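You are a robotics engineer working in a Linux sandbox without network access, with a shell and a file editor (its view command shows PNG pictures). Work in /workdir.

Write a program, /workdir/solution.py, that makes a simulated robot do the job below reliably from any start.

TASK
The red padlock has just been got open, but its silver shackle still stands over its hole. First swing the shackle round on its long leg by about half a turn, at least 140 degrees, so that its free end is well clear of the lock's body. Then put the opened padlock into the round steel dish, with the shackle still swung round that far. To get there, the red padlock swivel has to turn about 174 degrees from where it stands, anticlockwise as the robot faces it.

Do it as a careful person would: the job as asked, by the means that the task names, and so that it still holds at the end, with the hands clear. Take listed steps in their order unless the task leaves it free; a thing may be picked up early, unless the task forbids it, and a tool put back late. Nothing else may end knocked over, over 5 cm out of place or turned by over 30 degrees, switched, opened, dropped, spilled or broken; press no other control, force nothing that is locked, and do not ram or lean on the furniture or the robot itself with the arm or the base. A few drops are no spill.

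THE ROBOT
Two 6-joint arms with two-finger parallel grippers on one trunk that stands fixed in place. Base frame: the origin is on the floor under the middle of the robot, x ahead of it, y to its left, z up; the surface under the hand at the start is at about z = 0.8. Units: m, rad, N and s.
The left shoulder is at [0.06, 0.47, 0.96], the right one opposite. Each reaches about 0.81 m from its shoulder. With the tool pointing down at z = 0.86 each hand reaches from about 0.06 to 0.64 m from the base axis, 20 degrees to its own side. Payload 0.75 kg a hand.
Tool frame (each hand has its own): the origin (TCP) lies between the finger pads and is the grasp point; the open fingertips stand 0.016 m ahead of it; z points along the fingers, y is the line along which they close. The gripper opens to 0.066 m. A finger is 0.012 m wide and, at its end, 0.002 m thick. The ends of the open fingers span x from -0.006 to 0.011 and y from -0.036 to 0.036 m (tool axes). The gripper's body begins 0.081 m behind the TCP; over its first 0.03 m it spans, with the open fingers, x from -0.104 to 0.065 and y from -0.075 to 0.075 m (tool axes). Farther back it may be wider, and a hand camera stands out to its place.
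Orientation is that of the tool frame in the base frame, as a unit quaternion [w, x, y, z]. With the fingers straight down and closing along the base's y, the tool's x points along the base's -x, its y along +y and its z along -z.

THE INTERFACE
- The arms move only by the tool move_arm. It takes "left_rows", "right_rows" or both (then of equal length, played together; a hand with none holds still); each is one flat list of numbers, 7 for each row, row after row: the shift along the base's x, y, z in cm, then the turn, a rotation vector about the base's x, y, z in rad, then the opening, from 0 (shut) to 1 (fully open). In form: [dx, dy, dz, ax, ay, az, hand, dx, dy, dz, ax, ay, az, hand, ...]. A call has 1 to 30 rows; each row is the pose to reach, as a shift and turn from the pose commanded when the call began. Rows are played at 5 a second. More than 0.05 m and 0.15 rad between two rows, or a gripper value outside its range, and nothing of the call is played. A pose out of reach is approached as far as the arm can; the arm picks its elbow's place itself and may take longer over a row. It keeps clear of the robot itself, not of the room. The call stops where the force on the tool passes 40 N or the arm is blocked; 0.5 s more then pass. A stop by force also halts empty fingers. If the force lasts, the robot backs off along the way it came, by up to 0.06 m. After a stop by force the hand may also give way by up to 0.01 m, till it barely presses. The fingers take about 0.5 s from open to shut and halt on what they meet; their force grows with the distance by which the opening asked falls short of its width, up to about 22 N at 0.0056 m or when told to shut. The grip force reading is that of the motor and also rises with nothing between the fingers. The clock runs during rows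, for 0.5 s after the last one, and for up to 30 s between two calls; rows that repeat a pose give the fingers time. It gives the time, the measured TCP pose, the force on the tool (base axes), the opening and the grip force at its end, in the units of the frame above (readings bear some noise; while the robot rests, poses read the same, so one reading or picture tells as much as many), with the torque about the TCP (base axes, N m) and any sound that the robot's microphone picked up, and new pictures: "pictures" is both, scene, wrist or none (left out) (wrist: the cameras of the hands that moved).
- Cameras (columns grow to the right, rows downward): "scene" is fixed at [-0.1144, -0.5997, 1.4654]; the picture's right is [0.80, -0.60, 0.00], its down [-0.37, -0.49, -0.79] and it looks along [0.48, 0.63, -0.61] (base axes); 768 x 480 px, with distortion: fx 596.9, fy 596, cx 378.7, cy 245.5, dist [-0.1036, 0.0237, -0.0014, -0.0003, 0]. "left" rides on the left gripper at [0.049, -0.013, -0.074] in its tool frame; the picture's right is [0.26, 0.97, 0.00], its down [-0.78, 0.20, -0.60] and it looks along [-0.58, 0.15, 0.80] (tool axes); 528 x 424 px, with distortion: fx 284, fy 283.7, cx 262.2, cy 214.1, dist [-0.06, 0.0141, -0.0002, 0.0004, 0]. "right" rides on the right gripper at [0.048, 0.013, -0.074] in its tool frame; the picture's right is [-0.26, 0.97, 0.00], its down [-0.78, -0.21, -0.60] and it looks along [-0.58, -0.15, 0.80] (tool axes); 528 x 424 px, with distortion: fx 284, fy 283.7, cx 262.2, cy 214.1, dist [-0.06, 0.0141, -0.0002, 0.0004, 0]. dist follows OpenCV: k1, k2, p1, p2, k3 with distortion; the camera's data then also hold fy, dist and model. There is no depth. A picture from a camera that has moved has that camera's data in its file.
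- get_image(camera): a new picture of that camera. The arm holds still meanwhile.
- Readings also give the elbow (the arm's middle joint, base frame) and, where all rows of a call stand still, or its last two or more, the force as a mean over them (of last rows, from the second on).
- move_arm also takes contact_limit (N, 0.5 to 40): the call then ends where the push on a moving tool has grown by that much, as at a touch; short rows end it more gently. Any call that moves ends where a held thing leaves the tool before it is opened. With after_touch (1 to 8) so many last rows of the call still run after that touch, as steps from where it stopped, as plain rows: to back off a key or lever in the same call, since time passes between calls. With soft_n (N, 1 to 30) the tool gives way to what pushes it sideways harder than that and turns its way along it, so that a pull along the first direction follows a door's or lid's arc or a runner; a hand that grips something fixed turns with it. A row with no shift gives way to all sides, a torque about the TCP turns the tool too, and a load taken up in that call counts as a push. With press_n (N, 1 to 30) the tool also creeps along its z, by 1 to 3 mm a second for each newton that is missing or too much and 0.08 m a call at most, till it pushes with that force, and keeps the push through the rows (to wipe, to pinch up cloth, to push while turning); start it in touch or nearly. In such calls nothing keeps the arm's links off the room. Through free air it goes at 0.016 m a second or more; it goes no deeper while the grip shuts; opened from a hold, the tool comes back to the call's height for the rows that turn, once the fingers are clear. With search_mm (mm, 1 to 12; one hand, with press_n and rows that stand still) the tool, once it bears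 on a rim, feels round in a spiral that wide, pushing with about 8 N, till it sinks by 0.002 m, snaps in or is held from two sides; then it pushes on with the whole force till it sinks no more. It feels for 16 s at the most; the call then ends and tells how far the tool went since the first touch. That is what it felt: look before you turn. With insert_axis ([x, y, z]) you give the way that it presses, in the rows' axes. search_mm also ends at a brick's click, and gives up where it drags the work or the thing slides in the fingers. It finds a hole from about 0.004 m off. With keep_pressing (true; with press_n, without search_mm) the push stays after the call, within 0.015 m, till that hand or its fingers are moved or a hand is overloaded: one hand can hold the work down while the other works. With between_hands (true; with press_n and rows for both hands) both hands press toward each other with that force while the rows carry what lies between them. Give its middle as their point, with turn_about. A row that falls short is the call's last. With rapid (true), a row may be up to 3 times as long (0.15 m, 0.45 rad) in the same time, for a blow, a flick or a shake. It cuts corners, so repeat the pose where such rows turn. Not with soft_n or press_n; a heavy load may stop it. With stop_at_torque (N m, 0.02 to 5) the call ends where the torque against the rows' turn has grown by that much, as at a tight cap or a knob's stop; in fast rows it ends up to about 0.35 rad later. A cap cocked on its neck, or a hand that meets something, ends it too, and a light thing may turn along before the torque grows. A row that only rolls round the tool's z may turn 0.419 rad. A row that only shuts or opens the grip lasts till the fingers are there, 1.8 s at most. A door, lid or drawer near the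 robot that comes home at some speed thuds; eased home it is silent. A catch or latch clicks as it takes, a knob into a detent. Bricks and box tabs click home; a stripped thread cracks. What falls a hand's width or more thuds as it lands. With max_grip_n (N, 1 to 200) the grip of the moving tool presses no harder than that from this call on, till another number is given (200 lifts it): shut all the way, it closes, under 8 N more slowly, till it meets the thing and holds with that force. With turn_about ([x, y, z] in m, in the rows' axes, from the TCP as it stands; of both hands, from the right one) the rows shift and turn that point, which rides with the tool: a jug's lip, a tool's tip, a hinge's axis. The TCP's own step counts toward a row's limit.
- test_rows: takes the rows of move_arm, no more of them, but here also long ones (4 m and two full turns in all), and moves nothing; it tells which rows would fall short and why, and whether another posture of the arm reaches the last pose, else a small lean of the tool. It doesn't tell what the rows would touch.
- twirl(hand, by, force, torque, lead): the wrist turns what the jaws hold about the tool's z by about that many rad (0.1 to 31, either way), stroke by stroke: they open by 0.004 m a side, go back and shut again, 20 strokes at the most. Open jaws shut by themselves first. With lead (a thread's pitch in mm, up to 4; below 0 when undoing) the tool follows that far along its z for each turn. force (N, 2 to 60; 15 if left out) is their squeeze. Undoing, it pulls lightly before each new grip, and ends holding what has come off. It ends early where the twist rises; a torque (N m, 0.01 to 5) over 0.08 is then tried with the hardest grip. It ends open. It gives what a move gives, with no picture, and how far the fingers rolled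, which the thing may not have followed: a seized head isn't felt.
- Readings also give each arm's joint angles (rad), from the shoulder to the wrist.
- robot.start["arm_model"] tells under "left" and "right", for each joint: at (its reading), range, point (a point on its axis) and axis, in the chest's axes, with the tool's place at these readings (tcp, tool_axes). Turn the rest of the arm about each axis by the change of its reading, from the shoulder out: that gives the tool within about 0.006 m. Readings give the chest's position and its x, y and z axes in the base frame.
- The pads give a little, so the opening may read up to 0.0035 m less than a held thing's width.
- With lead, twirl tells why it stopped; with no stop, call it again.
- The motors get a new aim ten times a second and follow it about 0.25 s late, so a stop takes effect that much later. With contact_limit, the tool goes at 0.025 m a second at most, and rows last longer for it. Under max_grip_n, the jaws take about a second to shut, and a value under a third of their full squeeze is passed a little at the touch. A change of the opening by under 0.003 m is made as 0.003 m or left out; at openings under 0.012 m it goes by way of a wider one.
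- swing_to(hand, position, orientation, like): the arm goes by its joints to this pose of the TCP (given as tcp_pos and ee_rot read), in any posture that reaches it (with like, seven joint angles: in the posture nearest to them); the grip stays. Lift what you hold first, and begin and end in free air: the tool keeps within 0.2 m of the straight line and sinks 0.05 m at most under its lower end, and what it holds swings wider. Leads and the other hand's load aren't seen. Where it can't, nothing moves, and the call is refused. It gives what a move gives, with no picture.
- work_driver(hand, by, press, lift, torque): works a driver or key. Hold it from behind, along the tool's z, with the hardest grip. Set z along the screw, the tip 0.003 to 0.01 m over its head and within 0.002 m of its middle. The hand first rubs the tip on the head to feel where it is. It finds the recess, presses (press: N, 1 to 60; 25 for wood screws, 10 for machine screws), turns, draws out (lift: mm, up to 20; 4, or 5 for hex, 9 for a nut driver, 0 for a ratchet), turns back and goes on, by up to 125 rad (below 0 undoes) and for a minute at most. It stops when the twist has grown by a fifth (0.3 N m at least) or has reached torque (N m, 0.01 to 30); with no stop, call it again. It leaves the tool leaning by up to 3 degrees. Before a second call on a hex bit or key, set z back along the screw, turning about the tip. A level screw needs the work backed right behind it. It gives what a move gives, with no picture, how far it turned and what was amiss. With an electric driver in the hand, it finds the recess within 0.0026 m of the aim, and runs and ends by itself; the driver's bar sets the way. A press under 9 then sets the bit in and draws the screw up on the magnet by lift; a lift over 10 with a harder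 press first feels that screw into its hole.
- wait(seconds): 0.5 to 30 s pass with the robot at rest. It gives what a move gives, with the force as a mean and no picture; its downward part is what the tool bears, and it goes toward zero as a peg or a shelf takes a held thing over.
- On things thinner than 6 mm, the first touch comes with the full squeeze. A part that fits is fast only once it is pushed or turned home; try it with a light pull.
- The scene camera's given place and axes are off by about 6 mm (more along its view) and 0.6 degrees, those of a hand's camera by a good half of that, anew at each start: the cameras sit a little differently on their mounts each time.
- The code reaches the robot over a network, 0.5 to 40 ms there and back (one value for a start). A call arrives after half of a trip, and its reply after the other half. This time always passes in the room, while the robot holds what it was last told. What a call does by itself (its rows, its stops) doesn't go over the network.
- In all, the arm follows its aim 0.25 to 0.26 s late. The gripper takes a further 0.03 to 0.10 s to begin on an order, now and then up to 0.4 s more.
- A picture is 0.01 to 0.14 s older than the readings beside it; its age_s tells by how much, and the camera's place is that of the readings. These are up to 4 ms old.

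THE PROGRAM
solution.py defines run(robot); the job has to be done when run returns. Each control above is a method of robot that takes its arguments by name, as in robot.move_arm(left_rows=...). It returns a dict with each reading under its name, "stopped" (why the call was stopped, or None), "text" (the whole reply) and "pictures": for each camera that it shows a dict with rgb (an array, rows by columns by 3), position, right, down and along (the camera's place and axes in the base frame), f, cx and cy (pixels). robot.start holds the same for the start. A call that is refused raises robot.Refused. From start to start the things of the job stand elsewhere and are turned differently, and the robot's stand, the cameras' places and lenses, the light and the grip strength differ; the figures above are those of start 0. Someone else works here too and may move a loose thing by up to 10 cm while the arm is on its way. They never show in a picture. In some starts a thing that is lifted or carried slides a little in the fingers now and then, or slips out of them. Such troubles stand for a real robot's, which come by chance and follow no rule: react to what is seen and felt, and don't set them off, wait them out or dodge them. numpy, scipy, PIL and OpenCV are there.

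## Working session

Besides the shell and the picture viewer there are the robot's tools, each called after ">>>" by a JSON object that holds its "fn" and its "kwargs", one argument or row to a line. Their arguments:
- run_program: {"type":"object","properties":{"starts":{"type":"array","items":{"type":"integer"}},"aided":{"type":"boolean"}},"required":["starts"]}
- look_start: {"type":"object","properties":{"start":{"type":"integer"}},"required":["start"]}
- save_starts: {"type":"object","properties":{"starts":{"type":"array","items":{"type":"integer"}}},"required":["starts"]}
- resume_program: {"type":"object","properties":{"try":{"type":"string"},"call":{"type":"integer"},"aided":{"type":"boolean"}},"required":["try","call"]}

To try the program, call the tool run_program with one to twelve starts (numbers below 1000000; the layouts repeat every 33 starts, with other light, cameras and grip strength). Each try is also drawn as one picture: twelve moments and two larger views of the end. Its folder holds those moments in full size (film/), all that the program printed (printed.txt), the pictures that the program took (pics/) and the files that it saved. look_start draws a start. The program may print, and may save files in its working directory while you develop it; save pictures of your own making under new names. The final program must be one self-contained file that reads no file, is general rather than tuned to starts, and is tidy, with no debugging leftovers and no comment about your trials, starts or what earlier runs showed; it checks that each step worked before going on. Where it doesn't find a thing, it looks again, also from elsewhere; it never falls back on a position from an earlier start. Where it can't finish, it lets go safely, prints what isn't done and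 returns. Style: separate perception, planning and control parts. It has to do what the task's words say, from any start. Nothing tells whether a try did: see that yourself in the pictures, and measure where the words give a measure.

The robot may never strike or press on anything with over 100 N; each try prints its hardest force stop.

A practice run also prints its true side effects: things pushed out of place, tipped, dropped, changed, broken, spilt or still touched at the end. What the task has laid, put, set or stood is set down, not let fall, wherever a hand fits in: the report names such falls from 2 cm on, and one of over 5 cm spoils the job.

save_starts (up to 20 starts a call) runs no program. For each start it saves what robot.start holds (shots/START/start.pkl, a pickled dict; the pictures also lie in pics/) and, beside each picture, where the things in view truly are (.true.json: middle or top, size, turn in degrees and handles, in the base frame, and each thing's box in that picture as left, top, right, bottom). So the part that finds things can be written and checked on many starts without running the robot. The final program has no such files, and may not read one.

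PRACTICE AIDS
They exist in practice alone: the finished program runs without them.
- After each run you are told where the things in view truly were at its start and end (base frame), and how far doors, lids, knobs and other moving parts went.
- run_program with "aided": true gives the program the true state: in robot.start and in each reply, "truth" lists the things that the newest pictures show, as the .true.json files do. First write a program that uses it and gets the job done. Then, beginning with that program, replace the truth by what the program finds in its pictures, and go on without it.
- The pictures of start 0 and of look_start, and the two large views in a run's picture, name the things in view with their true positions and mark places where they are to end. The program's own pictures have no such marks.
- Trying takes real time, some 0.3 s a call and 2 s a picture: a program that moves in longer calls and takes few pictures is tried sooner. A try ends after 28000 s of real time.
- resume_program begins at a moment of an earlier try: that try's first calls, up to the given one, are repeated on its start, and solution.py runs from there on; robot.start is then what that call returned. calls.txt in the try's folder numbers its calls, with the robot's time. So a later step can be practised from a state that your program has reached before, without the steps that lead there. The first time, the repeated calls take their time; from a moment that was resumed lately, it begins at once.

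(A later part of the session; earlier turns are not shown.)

```bash
cd /workdir; cat src/d_control.py src/e_job.py
```

```text
# ----------------------------------------------------------------------------------------
# Control
# ----------------------------------------------------------------------------------------

FAST, STEADY, SLOW = 0.035, 0.02, 0.008  # metres a row
ROW_SHIFT, ROW_TURN, CALL_ROWS = 0.045, 0.14, 29
HELD_GAPS = (0.03, 0.043)  # the opening that is read with the lock held by its sides
LOST_ANGLE = 0.12  # a joint that ends this far from its aim has not followed it
PINCH_GAP = 0.003  # shut fingers that read more have something between them


class Setback(Exception):
    """A step did not work out; the job goes on from a fresh look."""


class Friction:
    """How far each joint rests from its aim: by a sag, and by a lag behind its last move."""

    def __init__(self, arm):
        sags, lags = [0, 0.017, 0.008, 0, 0, 0], [0.003, 0.02, 0.008, 0.004, 0.004, 0.004]
        self.arm, self.state = arm, np.c_[sags, lags]
        self.doubt = np.array([np.diag([0.004, lag / 3]) ** 2 for lag in lags])

    def slack(self, joints):
        """Each joint's sag and lag; the shoulder's grow as the arm reaches out."""
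        reach = np.hypot(*self.arm.reach(self.arm.pose(joints))[:2])
        return self.state + (reach - 0.45) * np.outer([0, 1, 0, 0, 0, 0], [0.065, 0.027])

    def resting_aim(self, joints):
        return joints - self.slack(joints)[:, 0]

    def aims(self, joints, aim, course):
        """Aims that take the joints along a course, and how far each last runs one way."""
        aims, run = [], np.zeros(6)
        for goal in course:
            change, (sag, lag) = goal - joints, self.slack(goal).T
            moves, way = np.abs(change) > 0.0015, np.sign(change)
            run = np.where(moves, np.where(way == np.sign(run), run, 0) + change, run)
            aim = np.where(moves, goal - sag + way * lag, aim)
            joints = np.where(moves, goal, joints)
            aims.append(aim)
        return aims, run

    def learn(self, joints, aim, runs, travel):
        """A Kalman step for each joint that came to rest at one end of its slack."""
        size = np.linalg.norm(travel)
        self.doubt += np.diag(np.hypot([0.0005, 0.0003], [0.006 * size, 0.003 * size]) ** 2)
        for state, doubt, (sag, lag), miss, run, moved in zip(
                self.state, self.doubt, self.slack(joints), joints - aim, runs, travel):
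            if abs(run) > 0.02 or moved * np.sign(run) > 0.0015:
                weights = np.array([1, -np.sign(run)])
            elif abs(miss - sag) > lag:
                weights = np.array([1, np.sign(miss - sag)])
            else:
                continue
            gain = doubt @ weights / (weights @ doubt @ weights + 0.0012 ** 2)
            state += gain * (miss - weights @ [sag, lag])
            state[:] = np.clip(state, [-0.05, 0.001], [0.06, 0.04])
            doubt -= np.outer(gain, weights @ doubt)


class Hand:
    """One arm with its gripper and camera. `readings` is shared between the hands.

    The arm is astray when its posture doesn't lend itself to moves along straight lines.
    """

    def __init__(self, robot, side, readings):
        self.robot, self.side, self.readings = robot, side, readings
        self.arm = Arm(robot.start, side)
        self.friction = Friction(self.arm)
        self.aim = self.friction.resting_aim(self.joints)
        self.astray = self.arm.strain(self.pose) == np.inf
        self.opening, self.held = min(self.gap / FULL_GAP, 1), None
        picture = robot.start['pictures'][side]
        self.given_mount = self.pose.inverse() @ camera_pose(picture)
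        self.mount, self.mount_share = fit_mount(picture, self.given_mount, self.gap)

    @property
    def pose(self):
        w, x, y, z = self.readings[self.side + '_ee_rot']
        axes = Rotation.from_quat([x, y, z, w]).as_matrix()
        return Pose(self.readings[self.side + '_tcp_pos'], axes)

    @property
    def joints(self):
        return np.array(self.readings[self.side + '_joint angles'])[self.arm.used]

    @property
    def gap(self):
        return self.readings[self.side + '_finger_gap']

    def grips_lock(self):
        return self.opening == 0 and HELD_GAPS[0] < self.gap < HELD_GAPS[1]

    def check_hold(self):
        if self.held and not self.grips_lock():
            self.held = None
            raise Setback('the lock slipped out of the fingers')

    def command(self, control, aim, **arguments):
        """Call a control that moves the arm to an aim; gives why it didn't get there, or None."""
        try:
            reply = control(**arguments)
        except self.robot.Refused as refusal:
            raise Setback(f'the {self.side} arm refused a move: {refusal}') from None
        self.readings.update(reply)
        stopped = reply['stopped']
        self.aim = self.joints if stopped else aim
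        if 'out of reach' in reply['text'] or np.abs(self.joints - self.aim).max() > LOST_ANGLE:
            self.aim, self.astray = self.friction.resting_aim(self.joints), True
            stopped = 'it fell short'
        self.check_hold()
        return stopped

    def play(self, poses):
        """Send commanded poses as rows."""
        base = self.arm.pose(self.aim)
        rows = np.ravel([np.r_[100 * (pose.p - base.p), turn_between(base.R, pose.R), self.opening]
                         for pose in poses]).tolist()
        return self.command(self.robot.move_arm, self.arm.joints(poses[-1]),
                            **{self.side + '_rows': rows})

    def pause(self):
        """Give the fingers time; once more if that is cut short."""
        for _ in range(2):
            if not self.play([self.arm.pose(self.aim)] * 4):
                return

    def regain_posture(self):
        """Swing by the joints to the parking pose."""
        pose, like = parked(self.side), np.zeros(len(self.arm.used))
        like[self.arm.used] = aim = self.arm.joints(pose)
        x, y, z, w = Rotation.from_matrix(pose.R).as_quat().tolist()
        stopped = self.command(self.robot.swing_to, aim, hand=self.side, position=pose.p.tolist(),
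                               orientation=[w, x, y, z], like=like.tolist())
        if stopped:
            raise Setback(f'the {self.side} arm was stopped: {stopped}')
        self.astray = False

    def follow(self, path, touching=False):
        """Go through some poses; when touching, the arm may end short of the last one."""
        before = self.joints
        offset = self.arm.pose(before).p - self.pose.p
        course = [self.arm.joints(pose.shifted(offset)) for pose in path]
        aims, runs = self.friction.aims(before, self.aim, course)
        poses = [self.arm.pose(self.aim)]
        for start, end in zip([poses[0], *map(self.arm.pose, aims)], map(self.arm.pose, aims)):
            count = int(np.ceil(max(np.linalg.norm(end.p - start.p) / ROW_SHIFT,
                                    np.linalg.norm(turn_between(start.R, end.R)) / ROW_TURN)))
            poses += [start.towards(end, (index + 1) / count) for index in range(count)]
        for first in range(1, len(poses), CALL_ROWS):
            part = poses[first:first + CALL_ROWS]
            stopped = self.play(part + part[-1:])
            if stopped and touching:
                return
            if stopped:
                raise Setback(f'the {self.side} arm was stopped: {stopped}')
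        if not touching:
            self.friction.learn(self.joints, self.aim, runs, self.joints - before)

    def go(self, target, step=STEADY, touching=False):
        self.follow(self.arm.line(self.pose, target, step), touching)

    def settle(self, target, step=STEADY, tolerance=0.002):
        """Go to a pose, and mend what the arm falls short by."""
        for _ in range(3):
            self.go(target, step)
            if np.linalg.norm(self.pose.p - target.p) < tolerance:
                return

    def travel(self, goal, dish):
        """Go over the things on the bench; with the lock as low as that allows."""
        shape, height, step = hand_shape(FULL_GAP), 0.04, FAST
        if self.held:
            shape = np.vstack([hand_shape(2 * HALF_WIDTH), lock_shape(self.held)])
            height, step = 0.02, STEADY
        self.follow(transfer(self.arm, self.pose, goal, shape, dish, height, step))

    def set_gap(self, gap):
        if abs(self.opening - gap / FULL_GAP) > 0.01:
            self.opening, self.held = gap / FULL_GAP, None
            self.pause()

    def release(self, dish):
        """Lower whatever the shut fingers still pinch, and open them."""
        self.held = None
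        self.pause()
        if self.opening == 0 and self.gap > PINCH_GAP:
            spare = clearance(self.pose @ hand_shape(0), dish) - 2.5 * HALF_THICKNESS
            self.go(self.pose.raised(-max(spare, 0)), SLOW, touching=True)
            self.set_gap(NARROW_GAP)

    def look(self):
        """A view from the hand's camera, in the base frame as this arm reads it."""
        picture = self.robot.get_image(camera=self.side)['pictures'][self.side]
        if self.mount_share < 0.9 and self.gap > NARROW_GAP:
            fit = fit_mount(picture, self.given_mount, self.gap)
            if fit[1] > self.mount_share:
                self.mount, self.mount_share = fit
        return View(picture, camera_pose(picture) @ self.given_mount.inverse() @ self.mount)

    def look_at_held(self):
        """See how the lock sits in the fingers by now; gives the view."""
        self.check_hold()
        view = self.look()
        held = find_held_lock(view.carried_by(self.mount), self.held)
        if not held:
            raise Setback("the lock doesn't show between the fingers")
        self.held = held
        return view


# ----------------------------------------------------------------------------------------
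# The job
# ----------------------------------------------------------------------------------------

ROUNDS = 14
NO_DISH = np.array([9.0, 9.0, BENCH_Z])


class Job:
    """swung: the shackle was pushed round; laid: the lock was set down in the dish.

    Either is taken back as soon as a picture shows otherwise.
    """

    def __init__(self, robot):
        self.robot, readings = robot, dict(robot.start)
        self.hands = {side: Hand(robot, side, readings) for side in SIDES}
        self.arms = {side: hand.arm for side, hand in self.hands.items()}
        self.views = [View(picture) for picture in robot.start['pictures'].values()]
        self.dish = NO_DISH
        self.swung = self.laid = self.confirmed = False

    # Looking

    def scene(self):
        self.views.append(View(self.robot.get_image(camera='scene')['pictures']['scene']))
        return self.views[-1]

    def park(self, side):
        hand = self.hands[side]
        if np.linalg.norm(hand.pose.p - parked(side).p) > 0.03:
            hand.travel(parked(side), self.dish)

    def overviews(self):
        """Views of the bench, from more and more places."""
        yield self.scene()
        for side in SIDES:
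            self.park(side)
        yield self.scene()
        for side, pose in lookouts():
            self.park(OTHER[side])
            self.hands[side].travel(pose, self.dish)
            self.views.append(self.hands[side].look())
            yield self.views[-1]

    def find_dish(self):
        for view in self.overviews():
            dish = find_dish(view)
            if dish is not None:
                self.dish = dish
                return
        raise Setback('the dish is nowhere to be seen')

    def check_dish(self, view, guess=None, least=0.9):
        """Note where the dish stands by now, if the view shows it."""
        dish = find_dish(view, guess, least)
        if dish is not None:
            self.dish = dish

    def tools(self):
        return {side: hand.pose for side, hand in self.hands.items()}

    def look_from(self, plan):
        hand = self.take_turn(plan.side, WIDE_GAP)
        hand.travel(plan.pose, self.dish)
        self.views.append(hand.look())
        return self.views[-1]

    def find_lock(self):
        for overview in self.overviews():
            for place in red_places(overview)[:2]:
                plan = plan_look(self.arms, self.tools(), place)
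                if plan is NO_PLAN:
                    continue
                view = self.look_from(plan)
                lock = find_lying_lock(view)
                if lock and apart(lock.pose.p, self.dish) < CLEAR_OF_DISH:
                    self.check_dish(view, self.dish, 0.6)
                if lock:
                    return lock
        raise Setback('the red padlock is nowhere to be seen')

    def inspect(self, lock):
        """Look at the shackle from the side, then at the dish with the hands out of the way."""
        plan = plan_side_look(self.arms, self.tools(), lock)
        if plan is not NO_PLAN:
            lock = find_lying_lock(self.look_from(plan))
            if not lock:
                raise Setback("the lock doesn't show from the side")
            self.park(plan.side)
        self.check_dish(self.scene())
        return lock

    def take_turn(self, side, gap):
        self.park(OTHER[side])
        self.hands[side].set_gap(gap)
        return self.hands[side]

    def spots(self):
        return free_spots(self.views, self.dish)

    # Picking up

    def drag_clear(self, lock):
        """Draw the lock away from the dish's wall under the shut fingertips."""
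        plan = plan_drag(self.arms, lock, self.dish)
        if plan is NO_PLAN:
            raise Setback('no hand can get at the lock')
        hand = self.take_turn(plan.side, WIDE_GAP)
        hand.travel(plan.pose.shifted(lock.pose.p).backed(LOOK_DISTANCE), self.dish)
        lock = self.follow_lock(hand, lock, 0.04)
        hand.go(plan.pose.shifted(lock.pose.p).backed(0.045))
        lock = self.follow_lock(hand, lock)
        tool = plan.pose.shifted(lock.pose.p)
        hand.set_gap(0)
        hand.settle(tool.backed(0.015), SLOW)
        for shift in (0, way_clear(lock, self.dish)):
            hand.go(tool.raised(-0.004).shifted(shift), SLOW, touching=True)

    def pick(self, lock, plan):
        """Take the lock by its sides; gives the hand that has it."""
        hand = self.take_turn(plan.side, plan.gap)
        hand.travel((upright(lock.pose) @ plan.pose).backed(LOOK_DISTANCE), self.dish)
        lock = self.follow_lock(hand, lock, 0.04)
        for attempt in range(3):
            for distance in (0.045, 0.022):
                hand.go((upright(lock.pose) @ plan.pose).backed(distance))
                lock = self.follow_lock(hand, lock)
            hand.settle((upright(lock.pose) @ plan.pose).backed(0.02), SLOW)
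            for press in (0.002, 0.004):
                hand.go((upright(lock.pose) @ plan.pose).raised(-press), SLOW, touching=True)
                lock = self.follow_lock(hand, lock)
                between = lock._replace(pose=hand.pose.inverse() @ lock.pose)
                if is_between_pads(between, 0.001 * attempt + press / 4):
                    return self.lift(hand, between)
        raise Setback("the fingers don't get round the lock")

    def follow_lock(self, hand, last, allowed=0.012):
        lock = follow_lying_lock(hand.look(), last)
        if (not lock or np.linalg.norm(lock.pose.p - last.pose.p) > allowed
                or abs(wrapped(lock.pose.heading - last.pose.heading)) > 20 * DEG):
            raise Setback('the lock is not where it was')
        return lock

    def lift(self, hand, between):
        self.laid = False
        hand.set_gap(0)
        if not hand.grips_lock():
            hand.set_gap(NARROW_GAP)
            raise Setback('the fingers missed the lock')
        hand.held = between
        hand.go(hand.pose.raised(0.02), SLOW)
        hand.look_at_held()
        return hand

    # Swinging

    def swing(self, holder):
        """Push the held lock's shackle round, if the way it is held allows that."""
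        self.check_dish(self.scene())
        plan = plan_station(self.arms, holder.side, holder.held, self.dish, self.spots())
        if plan is NO_PLAN:
            return
        pusher = self.hands[OTHER[holder.side]]
        pusher.set_gap(0)
        holder.travel(plan.pose, self.dish)
        view, end = holder.look_at_held(), SWING_AIM - PUSH_LEAD
        for _ in range(4):
            if self.swung or not (is_firm(holder.held) and frees_shackle(holder.held)):
                break
            start = min(unwound(holder.held.swing) - 60 * DEG, -70 * DEG)
            self.push(pusher, self.line_up(holder, view, pusher, start), start, end)
            view = holder.look_at_held()
            self.swung = is_swung(holder.held)
            short = SWING_AIM - unwound(holder.held.swing)
            if short < 45 * DEG:
                end = min(end + 0.8 * short, SWING_AIM)
        self.park(pusher.side)

    def line_up(self, holder, before, pusher, angle):
        """Bring the shut fingers beside the shackle; gives the lock's pose as they read it.

        The two arms' readings disagree. The pusher's camera tells in which direction the
        lock lies, and the holder's camera how far the fingertips have come.
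        """
        pose = holder.pose @ holder.held.pose
        tip = np.array([PUSH_STANDOFF + 0.005, -pusher.mount.p[1], 0])
        if np.linalg.norm(pusher.pose.p - pose.p) > 0.15:
            pusher.travel(pusher_at(upright(pose), tip).backed(0.04), self.dish)
        for _ in range(2):
            pusher.go(pusher_at(upright(pose), tip))
            view = pusher.look()
            pose = find_end_face(view, pose)
            if not pose:
                raise Setback("the pushing hand doesn't see the lock's end")
        ray = pose.R.T @ (pose.p - view.pose.p) / np.linalg.norm(pose.p - view.pose.p)
        camera = holder.held.pose.inverse() @ holder.mount
        pusher.settle(pusher_on_arc(pose, PUSH_STANDOFF - 0.01, angle))
        for x in PUSH_X - np.array([0.003, 0.012, 0.021]):
            pusher.settle(pusher_on_arc(pose, x, angle), SLOW, 0.003)
            shift = find_fingertips(before.carried_by(camera), holder.look().carried_by(camera),
                                    pose.inverse() @ pusher.pose, ray)
            if shift is not None:
                return pose @ Pose(-shift)
        return pose

    def push(self, pusher, pose, start, end):
        """One stroke of the shut fingers round the long leg; it ends where they are held up."""
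        pusher.settle(pusher_on_arc(pose, PUSH_X, start), SLOW, 0.003)
        angles = np.linspace(start, end, int((end - start) / (5 * DEG)) + 1)[1:]
        for part in np.array_split(angles, int(np.ceil(len(angles) / 9))):
            path = [pusher_on_arc(pose, PUSH_X, angle) for angle in part]
            pusher.follow(path)
            if np.linalg.norm(pusher.pose.p - path[-1].p) > 0.01:
                break
        pusher.go(pusher_on_arc(pose, PUSH_STANDOFF + 0.01, part[-1] - 15 * DEG), SLOW)

    # Laying down

    def lay_in_dish(self, hand):
        """Gives the lock as it lies there, or None if this hand doesn't reach the dish."""
        self.check_dish(self.scene())
        for _ in range(4):
            plan = plan_placing(hand.arm, hand.held, self.dish)
            if plan is NO_PLAN:
                return None
            hand.travel(plan.pose.raised(DISH_DEPTH + 0.016), self.dish)
            dish = find_dish(hand.look_at_held(), self.dish, 0.33)
            if dish is None:
                dish = find_dish(self.scene(), self.dish, 0.75)
            if dish is None:
                raise Setback('the dish is not where it was')
            moved, self.dish = np.linalg.norm(dish - self.dish), dish
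            if moved < 0.025:
                lock = hand.pose @ hand.held.pose
                plan = plan_touchdown(hand.arm, hand.held, dish, lock.heading, dish, SWUNG_MIDDLE)
                if plan.cost < np.inf:
                    lock = self.lay_down(hand, plan.pose)
                    self.laid = True
                    return lock
        return None

    def lay_aside(self, hand):
        """Lay the lock on the bench, ready for a better grasp."""
        plan = plan_relay(self.arms, hand.side, hand.held, self.swung, self.dish, self.spots())
        if plan is NO_PLAN:
            raise Setback('there is no room to lay the lock down')
        hand.travel(plan.pose.raised(0.025), self.dish)
        return self.lay_down(hand, plan.pose)

    def lay_down(self, hand, tool):
        hand.settle(tool.raised(hand.pose.p[2] - tool.p[2]), SLOW, 0.003)
        hand.go(tool.raised(0.012), SLOW)
        hand.go(tool.raised(-0.003), SLOW, touching=True)
        lock = hand.held._replace(pose=hand.pose @ hand.held.pose)
        hand.set_gap(NARROW_GAP)
        hand.go(tool.backed(0.06), SLOW)
        return follow_lying_lock(hand.look(), lock)

    # The whole

    def advance(self, lock):
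        """Take the lock once and get as far as that grasp allows; gives how it lies, if seen."""
        plan = GraspChooser(self.arms, self.swung, self.dish, self.spots()).grasp_for(lock.pose)
        if plan is NO_PLAN:
            self.drag_clear(lock)
            return None
        hand = self.pick(lock, plan)
        if is_firm(hand.held) and not self.swung:
            self.swing(hand)
        if is_firm(hand.held) and self.swung:
            lock = self.lay_in_dish(hand)
        return self.lay_aside(hand) if hand.held else lock

    def let_go(self):
        """Lay down what is held, and take the hands off the bench into good postures."""
        for hand in sorted(self.hands.values(), key=lambda hand: bool(hand.held)):
            if hand.held and hand.grips_lock():
                self.park(OTHER[hand.side])
                self.lay_aside(hand)
            if hand.pose.p[2] < BENCH_Z + 0.12:
                hand.release(self.dish)
                hand.go(hand.pose.backed(0.06).raised(0.02), SLOW, touching=hand.astray)
            if hand.astray:
                hand.regain_posture()

    def finish(self):
        lock = None
        for _ in range(ROUNDS):
            try:
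                if not lock:
                    self.let_go()
                    self.find_dish()
                    lock = self.find_lock()
                if self.laid:
                    lock = self.inspect(lock)
                self.swung = self.swung and is_swung(lock, SWING_LEAST)
                self.laid = self.laid and is_in_dish(lock, self.dish)
                self.confirmed = self.swung and self.laid
                if self.confirmed:
                    break
                lock = self.advance(lock)
            except Setback as setback:
                print(f'Looking again, as {setback}.')
                lock = None
        self.let_go()
        for side in SIDES:
            self.park(side)

    def report(self):
        if self.confirmed:
            return 'Done: the opened padlock lies in the dish.'
        steps = {'swinging the shackle round': self.swung, 'laying the lock in the dish': self.laid,
                 'checking the result': self.confirmed}
        return 'Not done: ' + ', '.join(step for step, done in steps.items() if not done) + '.'


def run(robot):
    job = Job(robot)
    try:
        job.finish()
    except Setback as setback:
        print(f'Stopping, as {setback}.')
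    print(job.report())
```

```bash
cd /workdir; cat src/z_dev.py src/zz_drop.py src/zz_part.py; cat devtools.py show.py ed.py
```

```text
# ---- dev tail ----
import pickle as _pickle, time as _time, traceback as _tb
np.set_printoptions(precision=4, suppress=True, linewidth=200)
_log = []
def _f(s):
    if s is None: return 'None'
    if isinstance(s, Sighting):
        return f'p{(s.pose.p*1000).round(1)} x{s.pose.R[:,0].round(2)} z{s.pose.R[:,2].round(2)} phi {s.swing/DEG:.0f} b {s.body:.2f} w {s.wire:.2f}'
    if isinstance(s, Plan): return f'cost {s.cost:.1f} {s.side} {s.gap} ' + _f(s.pose)
    if isinstance(s, Pose): return f'p{(s.p*1000).round(1)} x{s.R[:,0].round(2)} z{s.R[:,2].round(2)}'
    return str(s)
_depth = [0]
def _wrap(name, keep=True):
    fn = globals()[name]
    def w(*a, **k):
        _depth[0] += 1; t0 = _time.process_time()
        try: r = fn(*a, **k)
        finally: _depth[0] -= 1
        if not _depth[0]:
            print(f'   [{len(_log)}] {name}: {_f(r)} ({_time.process_time()-t0:.1f}s)')
            if keep:
                v = a[0]; flat = lambda s: (s.pose.p, s.pose.R, s.swing, s.body, s.wire) if isinstance(s, Sighting) else (s.p, s.R) if isinstance(s, Pose) else s
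                _log.append((name, v.picture, (v.pose.p, v.pose.R), [flat(x) for x in a[1:]], flat(r)))
        return r
    globals()[name] = w
_vi = View.__init__
def _vinit(s, picture, pose=None): _vi(s, picture, pose); s.picture = picture
View.__init__ = _vinit
for _n in ['find_lying_lock', 'follow_lying_lock', 'find_held_lock', 'find_end_face', 'find_dish', 'red_places']: _wrap(_n)
for _n in ['plan_look', 'plan_drag', 'plan_station', 'plan_placing', 'plan_relay']: _wrap(_n, False)
_gi = GraspChooser.__init__
def _ginit(s, *a):
    _depth[0] += 1
    try: _gi(s, *a)
    finally: _depth[0] -= 1
GraspChooser.__init__ = _ginit
_gf = GraspChooser.grasp_for
def _gfor(s, *a):
    r = _gf(s, *a)
    if not _depth[0]: print('   grasp', _f(r))
    return r
GraspChooser.grasp_for = _gfor
_fo = Hand.follow
def _follow(s, path, touching=False):
    who = [f.name for f in _tb.extract_stack()[-5:-1] if f.name not in ('go', 'finish', 'run', '_run', 'w')]
    try: _fo(s, path, touching)
    finally:
        r = s.readings; T = path[-1]; N = s.pose; tr = r.get('truth') or []
        tr = tr['things'] if isinstance(tr, dict) else tr
        print(f"{r['t']:.0f} {'/'.join(who[-2:])} {s.side} n{len(path)} p{(N.p*1000).round()} err{((N.p-T.p)*1000).round(1)}{(turn_between(T.R,N.R)/DEG).round(1)} F{np.round(r[s.side+'_ft_force'])} gap {s.gap} {r['stopped'] or ''}")
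Hand.follow = _follow
_ft = find_fingertips
def find_fingertips(before, view, tool, ray):
    r = _ft(before, view, tool, ray); print(f'   [{len(_log)}] find_fingertips', None if r is None else (r*1000).round(1))
    _log.append(('tips', view.picture, (view.pose.p, view.pose.R), [(tool.p, tool.R), ray], r)); return r
_moves = []
_le = Friction.learn
def _learn(s, joints, aim, runs, travel):
    misses = joints - aim
    h = sys._getframe(1).f_locals['self']; _moves.append((h.side, h.joints, misses, runs, travel, bool(h.held), h.pose.p)); _le(s, joints, aim, runs, travel)
Friction.learn = _learn
import sys
_run = run
def run(robot):
    import builtins, io
    buf = io.StringIO(); real = builtins.print
    def both(*a):
        real(*a, file=buf)
        if str(a[0])[:4] in ('Look', 'Stop', 'Not ', 'Done'): real(*a)
    globals()['print'] = both
    try: _run(robot)
    finally: _pickle.dump(_log, open('log.pkl', 'wb')); _pickle.dump(_moves, open('moves.pkl', 'wb')); open('trace.txt', 'w').write(buf.getvalue())
_cm = Hand.command
def _command(s, control, aim, **k):
    try: return _cm(s, control, aim, **k)
    finally:
        t = s.readings.get('text', '')
        if s.readings.get('stopped') or 'out of reach' in t or 'hand' in k:
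            print('   CALL', [f.name for f in _tb.extract_stack()[-5:-1]], s.readings.get('stopped'), [l for l in t.split('\n') if 'reach' in l], s.joints, aim)
Hand.command = _command
_fd = fit_dish
def fit_dish(view, floor):
    r = _fd(view, floor); print(f'      fit_dish {r[0].round(3)} support {r[1]:.2f}') if view.size[0] < 600 else None
    return r

# ---- harness: let go of the lock near the rim once ----
_lid = Job.lay_in_dish
def _drop(s, hand):
    plan = plan_placing(hand.arm, hand.held, s.dish)
    if getattr(s, 'dropped', False) or plan is NO_PLAN: return _lid(s, hand)
    s.dropped = True
    rng = np.random.default_rng(int(s.robot.start['pictures']['scene']['rgb'].sum()))
    r = rng.uniform(0.06, 0.11); out = (hand.pose.p - s.dish) * [1, 1, 0]; out /= np.linalg.norm(out)
    hand.travel(plan.pose.raised(DISH_DEPTH + 0.02).shifted(r * out), s.dish)
    hand.set_gap(WIDE_GAP)
    raise Setback(f'the harness let go at r {r:.3f}')
Job.lay_in_dish = _drop

# ---- harness: first push ends early; side views are saved with the truth ----
_sw, _ins = Job.swing, Job.inspect
_sides = []
def _swing(s, holder):
    global SWING_AIM, is_swung
    if getattr(s, 'once', False): return _sw(s, holder)
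    rng = np.random.default_rng(int(s.robot.start['pictures']['scene']['rgb'].sum()))
    aim, real = SWING_AIM, is_swung
    SWING_AIM = rng.uniform(105, 160) * DEG; is_swung = lambda *a: True
    print('Looking: harness aim', round(SWING_AIM / DEG))
    try: _sw(s, holder)
    finally: SWING_AIM, is_swung = aim, real
    s.once = s.swung
    if s.swung: globals()['SWING_LEAST'] = -9
def _inspect(s, lock):
    globals()['SWING_LEAST'] = 148 * DEG
    heading = np.arctan2(-lock.pose.R[1, 1], -lock.pose.R[0, 1])
    for t, lean in ((-25, 30), (0, 30), (25, 30), (45, 20)):
        plan = plan_look(s.arms, s.tools(), lock.pose.p, [heading + t * DEG], [lean])
        if plan is NO_PLAN: continue
        v = s.look_from(plan); tr = s.robot.get_image(camera='scene').get('truth'); tr2 = s.robot.get_image(camera=plan.side).get('truth')
        _sides.append((v.picture, (v.pose.p, v.pose.R), (lock.pose.p, lock.pose.R, lock.swing), tr, tr2, t))
        _pickle.dump(_sides, open('sides.pkl', 'wb'))
    return _ins(s, lock)
Job.swing, Job.inspect = _swing, _inspect
import types,glob,pickle,json,numpy as np,cv2,time
np.set_printoptions(precision=4,suppress=True,linewidth=170)
S=types.ModuleType('S')
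exec(compile(''.join(open(f).read() for f in sorted(glob.glob('src/[a-e]_*.py'))),'solution_src','exec'),S.__dict__)
from mont import mont
def tool_pose(r,h):
    q=r[h+'_ee_rot']; return S.Pose(r[h+'_tcp_pos'],S.Rotation.from_quat([*q[1:],q[0]]).as_matrix())
def draw(v,pose,phi,size=300,shape=None,half=None):
    X,_=S.outline(v,pose,S.BODY if shape is None else shape); c=v.project(pose@np.array([.012,0,0])); im=(255*(v.rgb[...,::-1]/255)**.7).astype(np.uint8)
    half=half or .06*v.pixels_per_metre(pose.p); scale=size/2/half
    A=np.array([[scale,0,scale*(half-c[0])],[0,scale,scale*(half-c[1])]]); im=cv2.warpAffine(im,A,(size,size),flags=cv2.INTER_CUBIC)
    for P,col in((X,(255,255,0)),(S.shackle(phi or 0),(0,0,255)),(S.shackle(phi or 0)[:1],(0,255,0)),(S.KEY,(255,0,255))):
        for u in v.project(pose@P): cv2.circle(im,tuple(int(round(t)) for t in A@np.r_[u,1]),3 if len(P)==1 else 1,col,-1)
    return im
def start(s): return pickle.load(open(f'shots/{s}/start.pkl','rb'))
def true(s,name):
    for c in['scene','left','right']:
        for t in json.load(open(f'shots/{s}/pics/000_{c}.true.json'))['things']:
            if t['name']==name: return t
from devtools import *
import sys
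def load(run): return pickle.load(open(sorted(glob.glob(f'runs/{run}'.rstrip('/')) or glob.glob(f'runs/{run}*'))[0]+'/log.pkl','rb'))
def view(e): return S.View(e[1],S.Pose(*e[2]))
def sight(x): return S.Sighting(S.Pose(x[0],x[1]),*x[2:])
def tile(e,size=220):
    v=view(e); r=e[4]; n=e[0]
    if n in('find_dish','red_places') or r is None and n!='tips':
        im=e[1]['rgb'][...,::-1].copy()
        if n=='find_dish' and r is not None:
            for u in v.project(r+[0,0,.028]+.073*S.ring(40)): cv2.circle(im,(int(np.clip(u[0],-9,2000)),int(np.clip(u[1],-9,2000))),3,(0,0,255),-1)
        if n=='red_places':
            for p in r: cv2.circle(im,tuple(int(t) for t in v.project(p)),25,(255,0,0),3)
        return cv2.resize(im,None,fx=size/im.shape[1],fy=size/im.shape[1],interpolation=cv2.INTER_AREA)
    if n=='find_end_face': return draw(v,S.Pose(*r),0,size,S.END_FACE)
    if n=='tips':
        im=cv2.resize(e[1]['rgb'][...,::-1],None,fx=3,fy=3,interpolation=cv2.INTER_CUBIC); T=S.Pose(*e[3][0])
        for sh,col in((np.zeros(3),(0,0,255)),(r,(0,255,0))):
            if sh is None: continue
            for u in v.project(T.shifted(sh)@S.outline(v,T.shifted(sh),S.SHUT_FINGERS,120)[0]): cv2.circle(im,tuple(int(np.clip(t,-9,3000)) for t in 3*u+1),3,col,-1)
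        c=int(3*v.project(np.zeros(3))[0]); return cv2.resize(im[:500,max(c-250,0):max(c-250,0)+500],(size,size),interpolation=cv2.INTER_AREA)
    if n=='tip':
        L=sight(e[3][0]); T=S.Pose(*r); im=e[1]['rgb'][...,::-1].copy(); im=cv2.resize(im,None,fx=3,fy=3,interpolation=cv2.INTER_CUBIC)
        for k in(-10,-5,0,5,10): cv2.circle(im,tuple(int(t) for t in 3*v.project(T@(S.FINGERTIP+[0,0,k/1000]))+1),4,(0,0,255) if k else (0,255,0),-1)
        c=int(3*v.project(L.pose.p)[0]); return cv2.resize(im[:600,max(c-300,0):max(c-300,0)+600],(size,size),interpolation=cv2.INTER_AREA)
    return draw(v,S.Pose(r[0],r[1]),r[2],size)
if __name__=='__main__':
    log=load(sys.argv[1]); idx=[int(a) for a in sys.argv[2:]] or range(len(log)); size=220 if len(idx)>12 else 330 if len(idx)>6 else 440
    cv2.imwrite('v/a.png',mont([tile(log[i],size) for i in idx],1320//size,1,[f'{i} {log[i][0][:12]}'+(' NONE' if log[i][4] is None else '') for i in idx]))
def sub(p,pairs):
    p='/workdir/src/'+p; s=open(p).read()
    for a,b in pairs:
        if isinstance(a,tuple): i=s.index(a[0]); j=s.index(a[1],i) if a[1] else len(s); s=s[:i]+b+s[j:]
        else:
            assert a in s,a
            s=s.replace(a,b)
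    open(p,'w').write(s)
```

```bash
cd /workdir; for s in 70 73 76 82 83; do echo "=== $s"; cat runs/019_start$s/printed.txt | cut -c1-200 | head -40; grep -n "find_lying_lock\|follow_lying\|harness" runs/019_start$s/trace.txt | wc -l; ls runs/019_start$s; done
```

```text
=== 70
Looking again, as the lock is not where it was.
Looking: harness aim 107
Looking again, as the lock slipped out of the fingers.
Looking: harness aim 107
Looking again, as the lock slipped out of the fingers.
Looking again, as the lock is not where it was.
Looking again, as the lock is not where it was.
Looking again, as the lock is not where it was.
Looking again, as the lock is not where it was.
Looking again, as the lock is not where it was.
Looking again, as the lock is not where it was.
Looking again, as the lock is not where it was.
Looking again, as the lock is not where it was.
Looking again, as the lock is not where it was.
Looking again, as the lock is not where it was.
Looking again, as the lock is not where it was.
Stopping, as the right arm was stopped: it fell short.
Not done: laying the lock in the dish, checking the result.
49
calls.txt
film
film.png
log.pkl
moves.pkl
pics
printed.txt
solution.py
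trace.txt
=== 73
Looking: harness aim 121
Looking again, as the lock is not where it was.
Looking again, as the lock doesn't show between the fingers.
Not done: swinging the shackle round, laying the lock in the dish, checking the result.
78
calls.txt
film
film.png
log.pkl
moves.pkl
pics
printed.txt
sides.pkl
solution.py
trace.txt
=== 76
Looking: harness aim 151
Looking again, as the right arm was stopped: it fell short.
Done: the opened padlock lies in the dish.
44
calls.txt
film
film.png
log.pkl
moves.pkl
pics
printed.txt
sides.pkl
solution.py
trace.txt
=== 82
Looking: harness aim 142
Looking again, as the lock slipped out of the fingers.
Looking: harness aim 142
Looking again, as the right arm was stopped: it fell short.
Looking: harness aim 142
Looking again, as the lock is not where it was.
Done: the opened padlock lies in the dish.
51
calls.txt
film
film.png
log.pkl
moves.pkl
pics
printed.txt
sides.pkl
solution.py
trace.txt
=== 83
Looking: harness aim 139
Done: the opened padlock lies in the dish.
68
calls.txt
film
film.png
log.pkl
moves.pkl
pics
printed.txt
sides.pkl
solution.py
trace.txt
```

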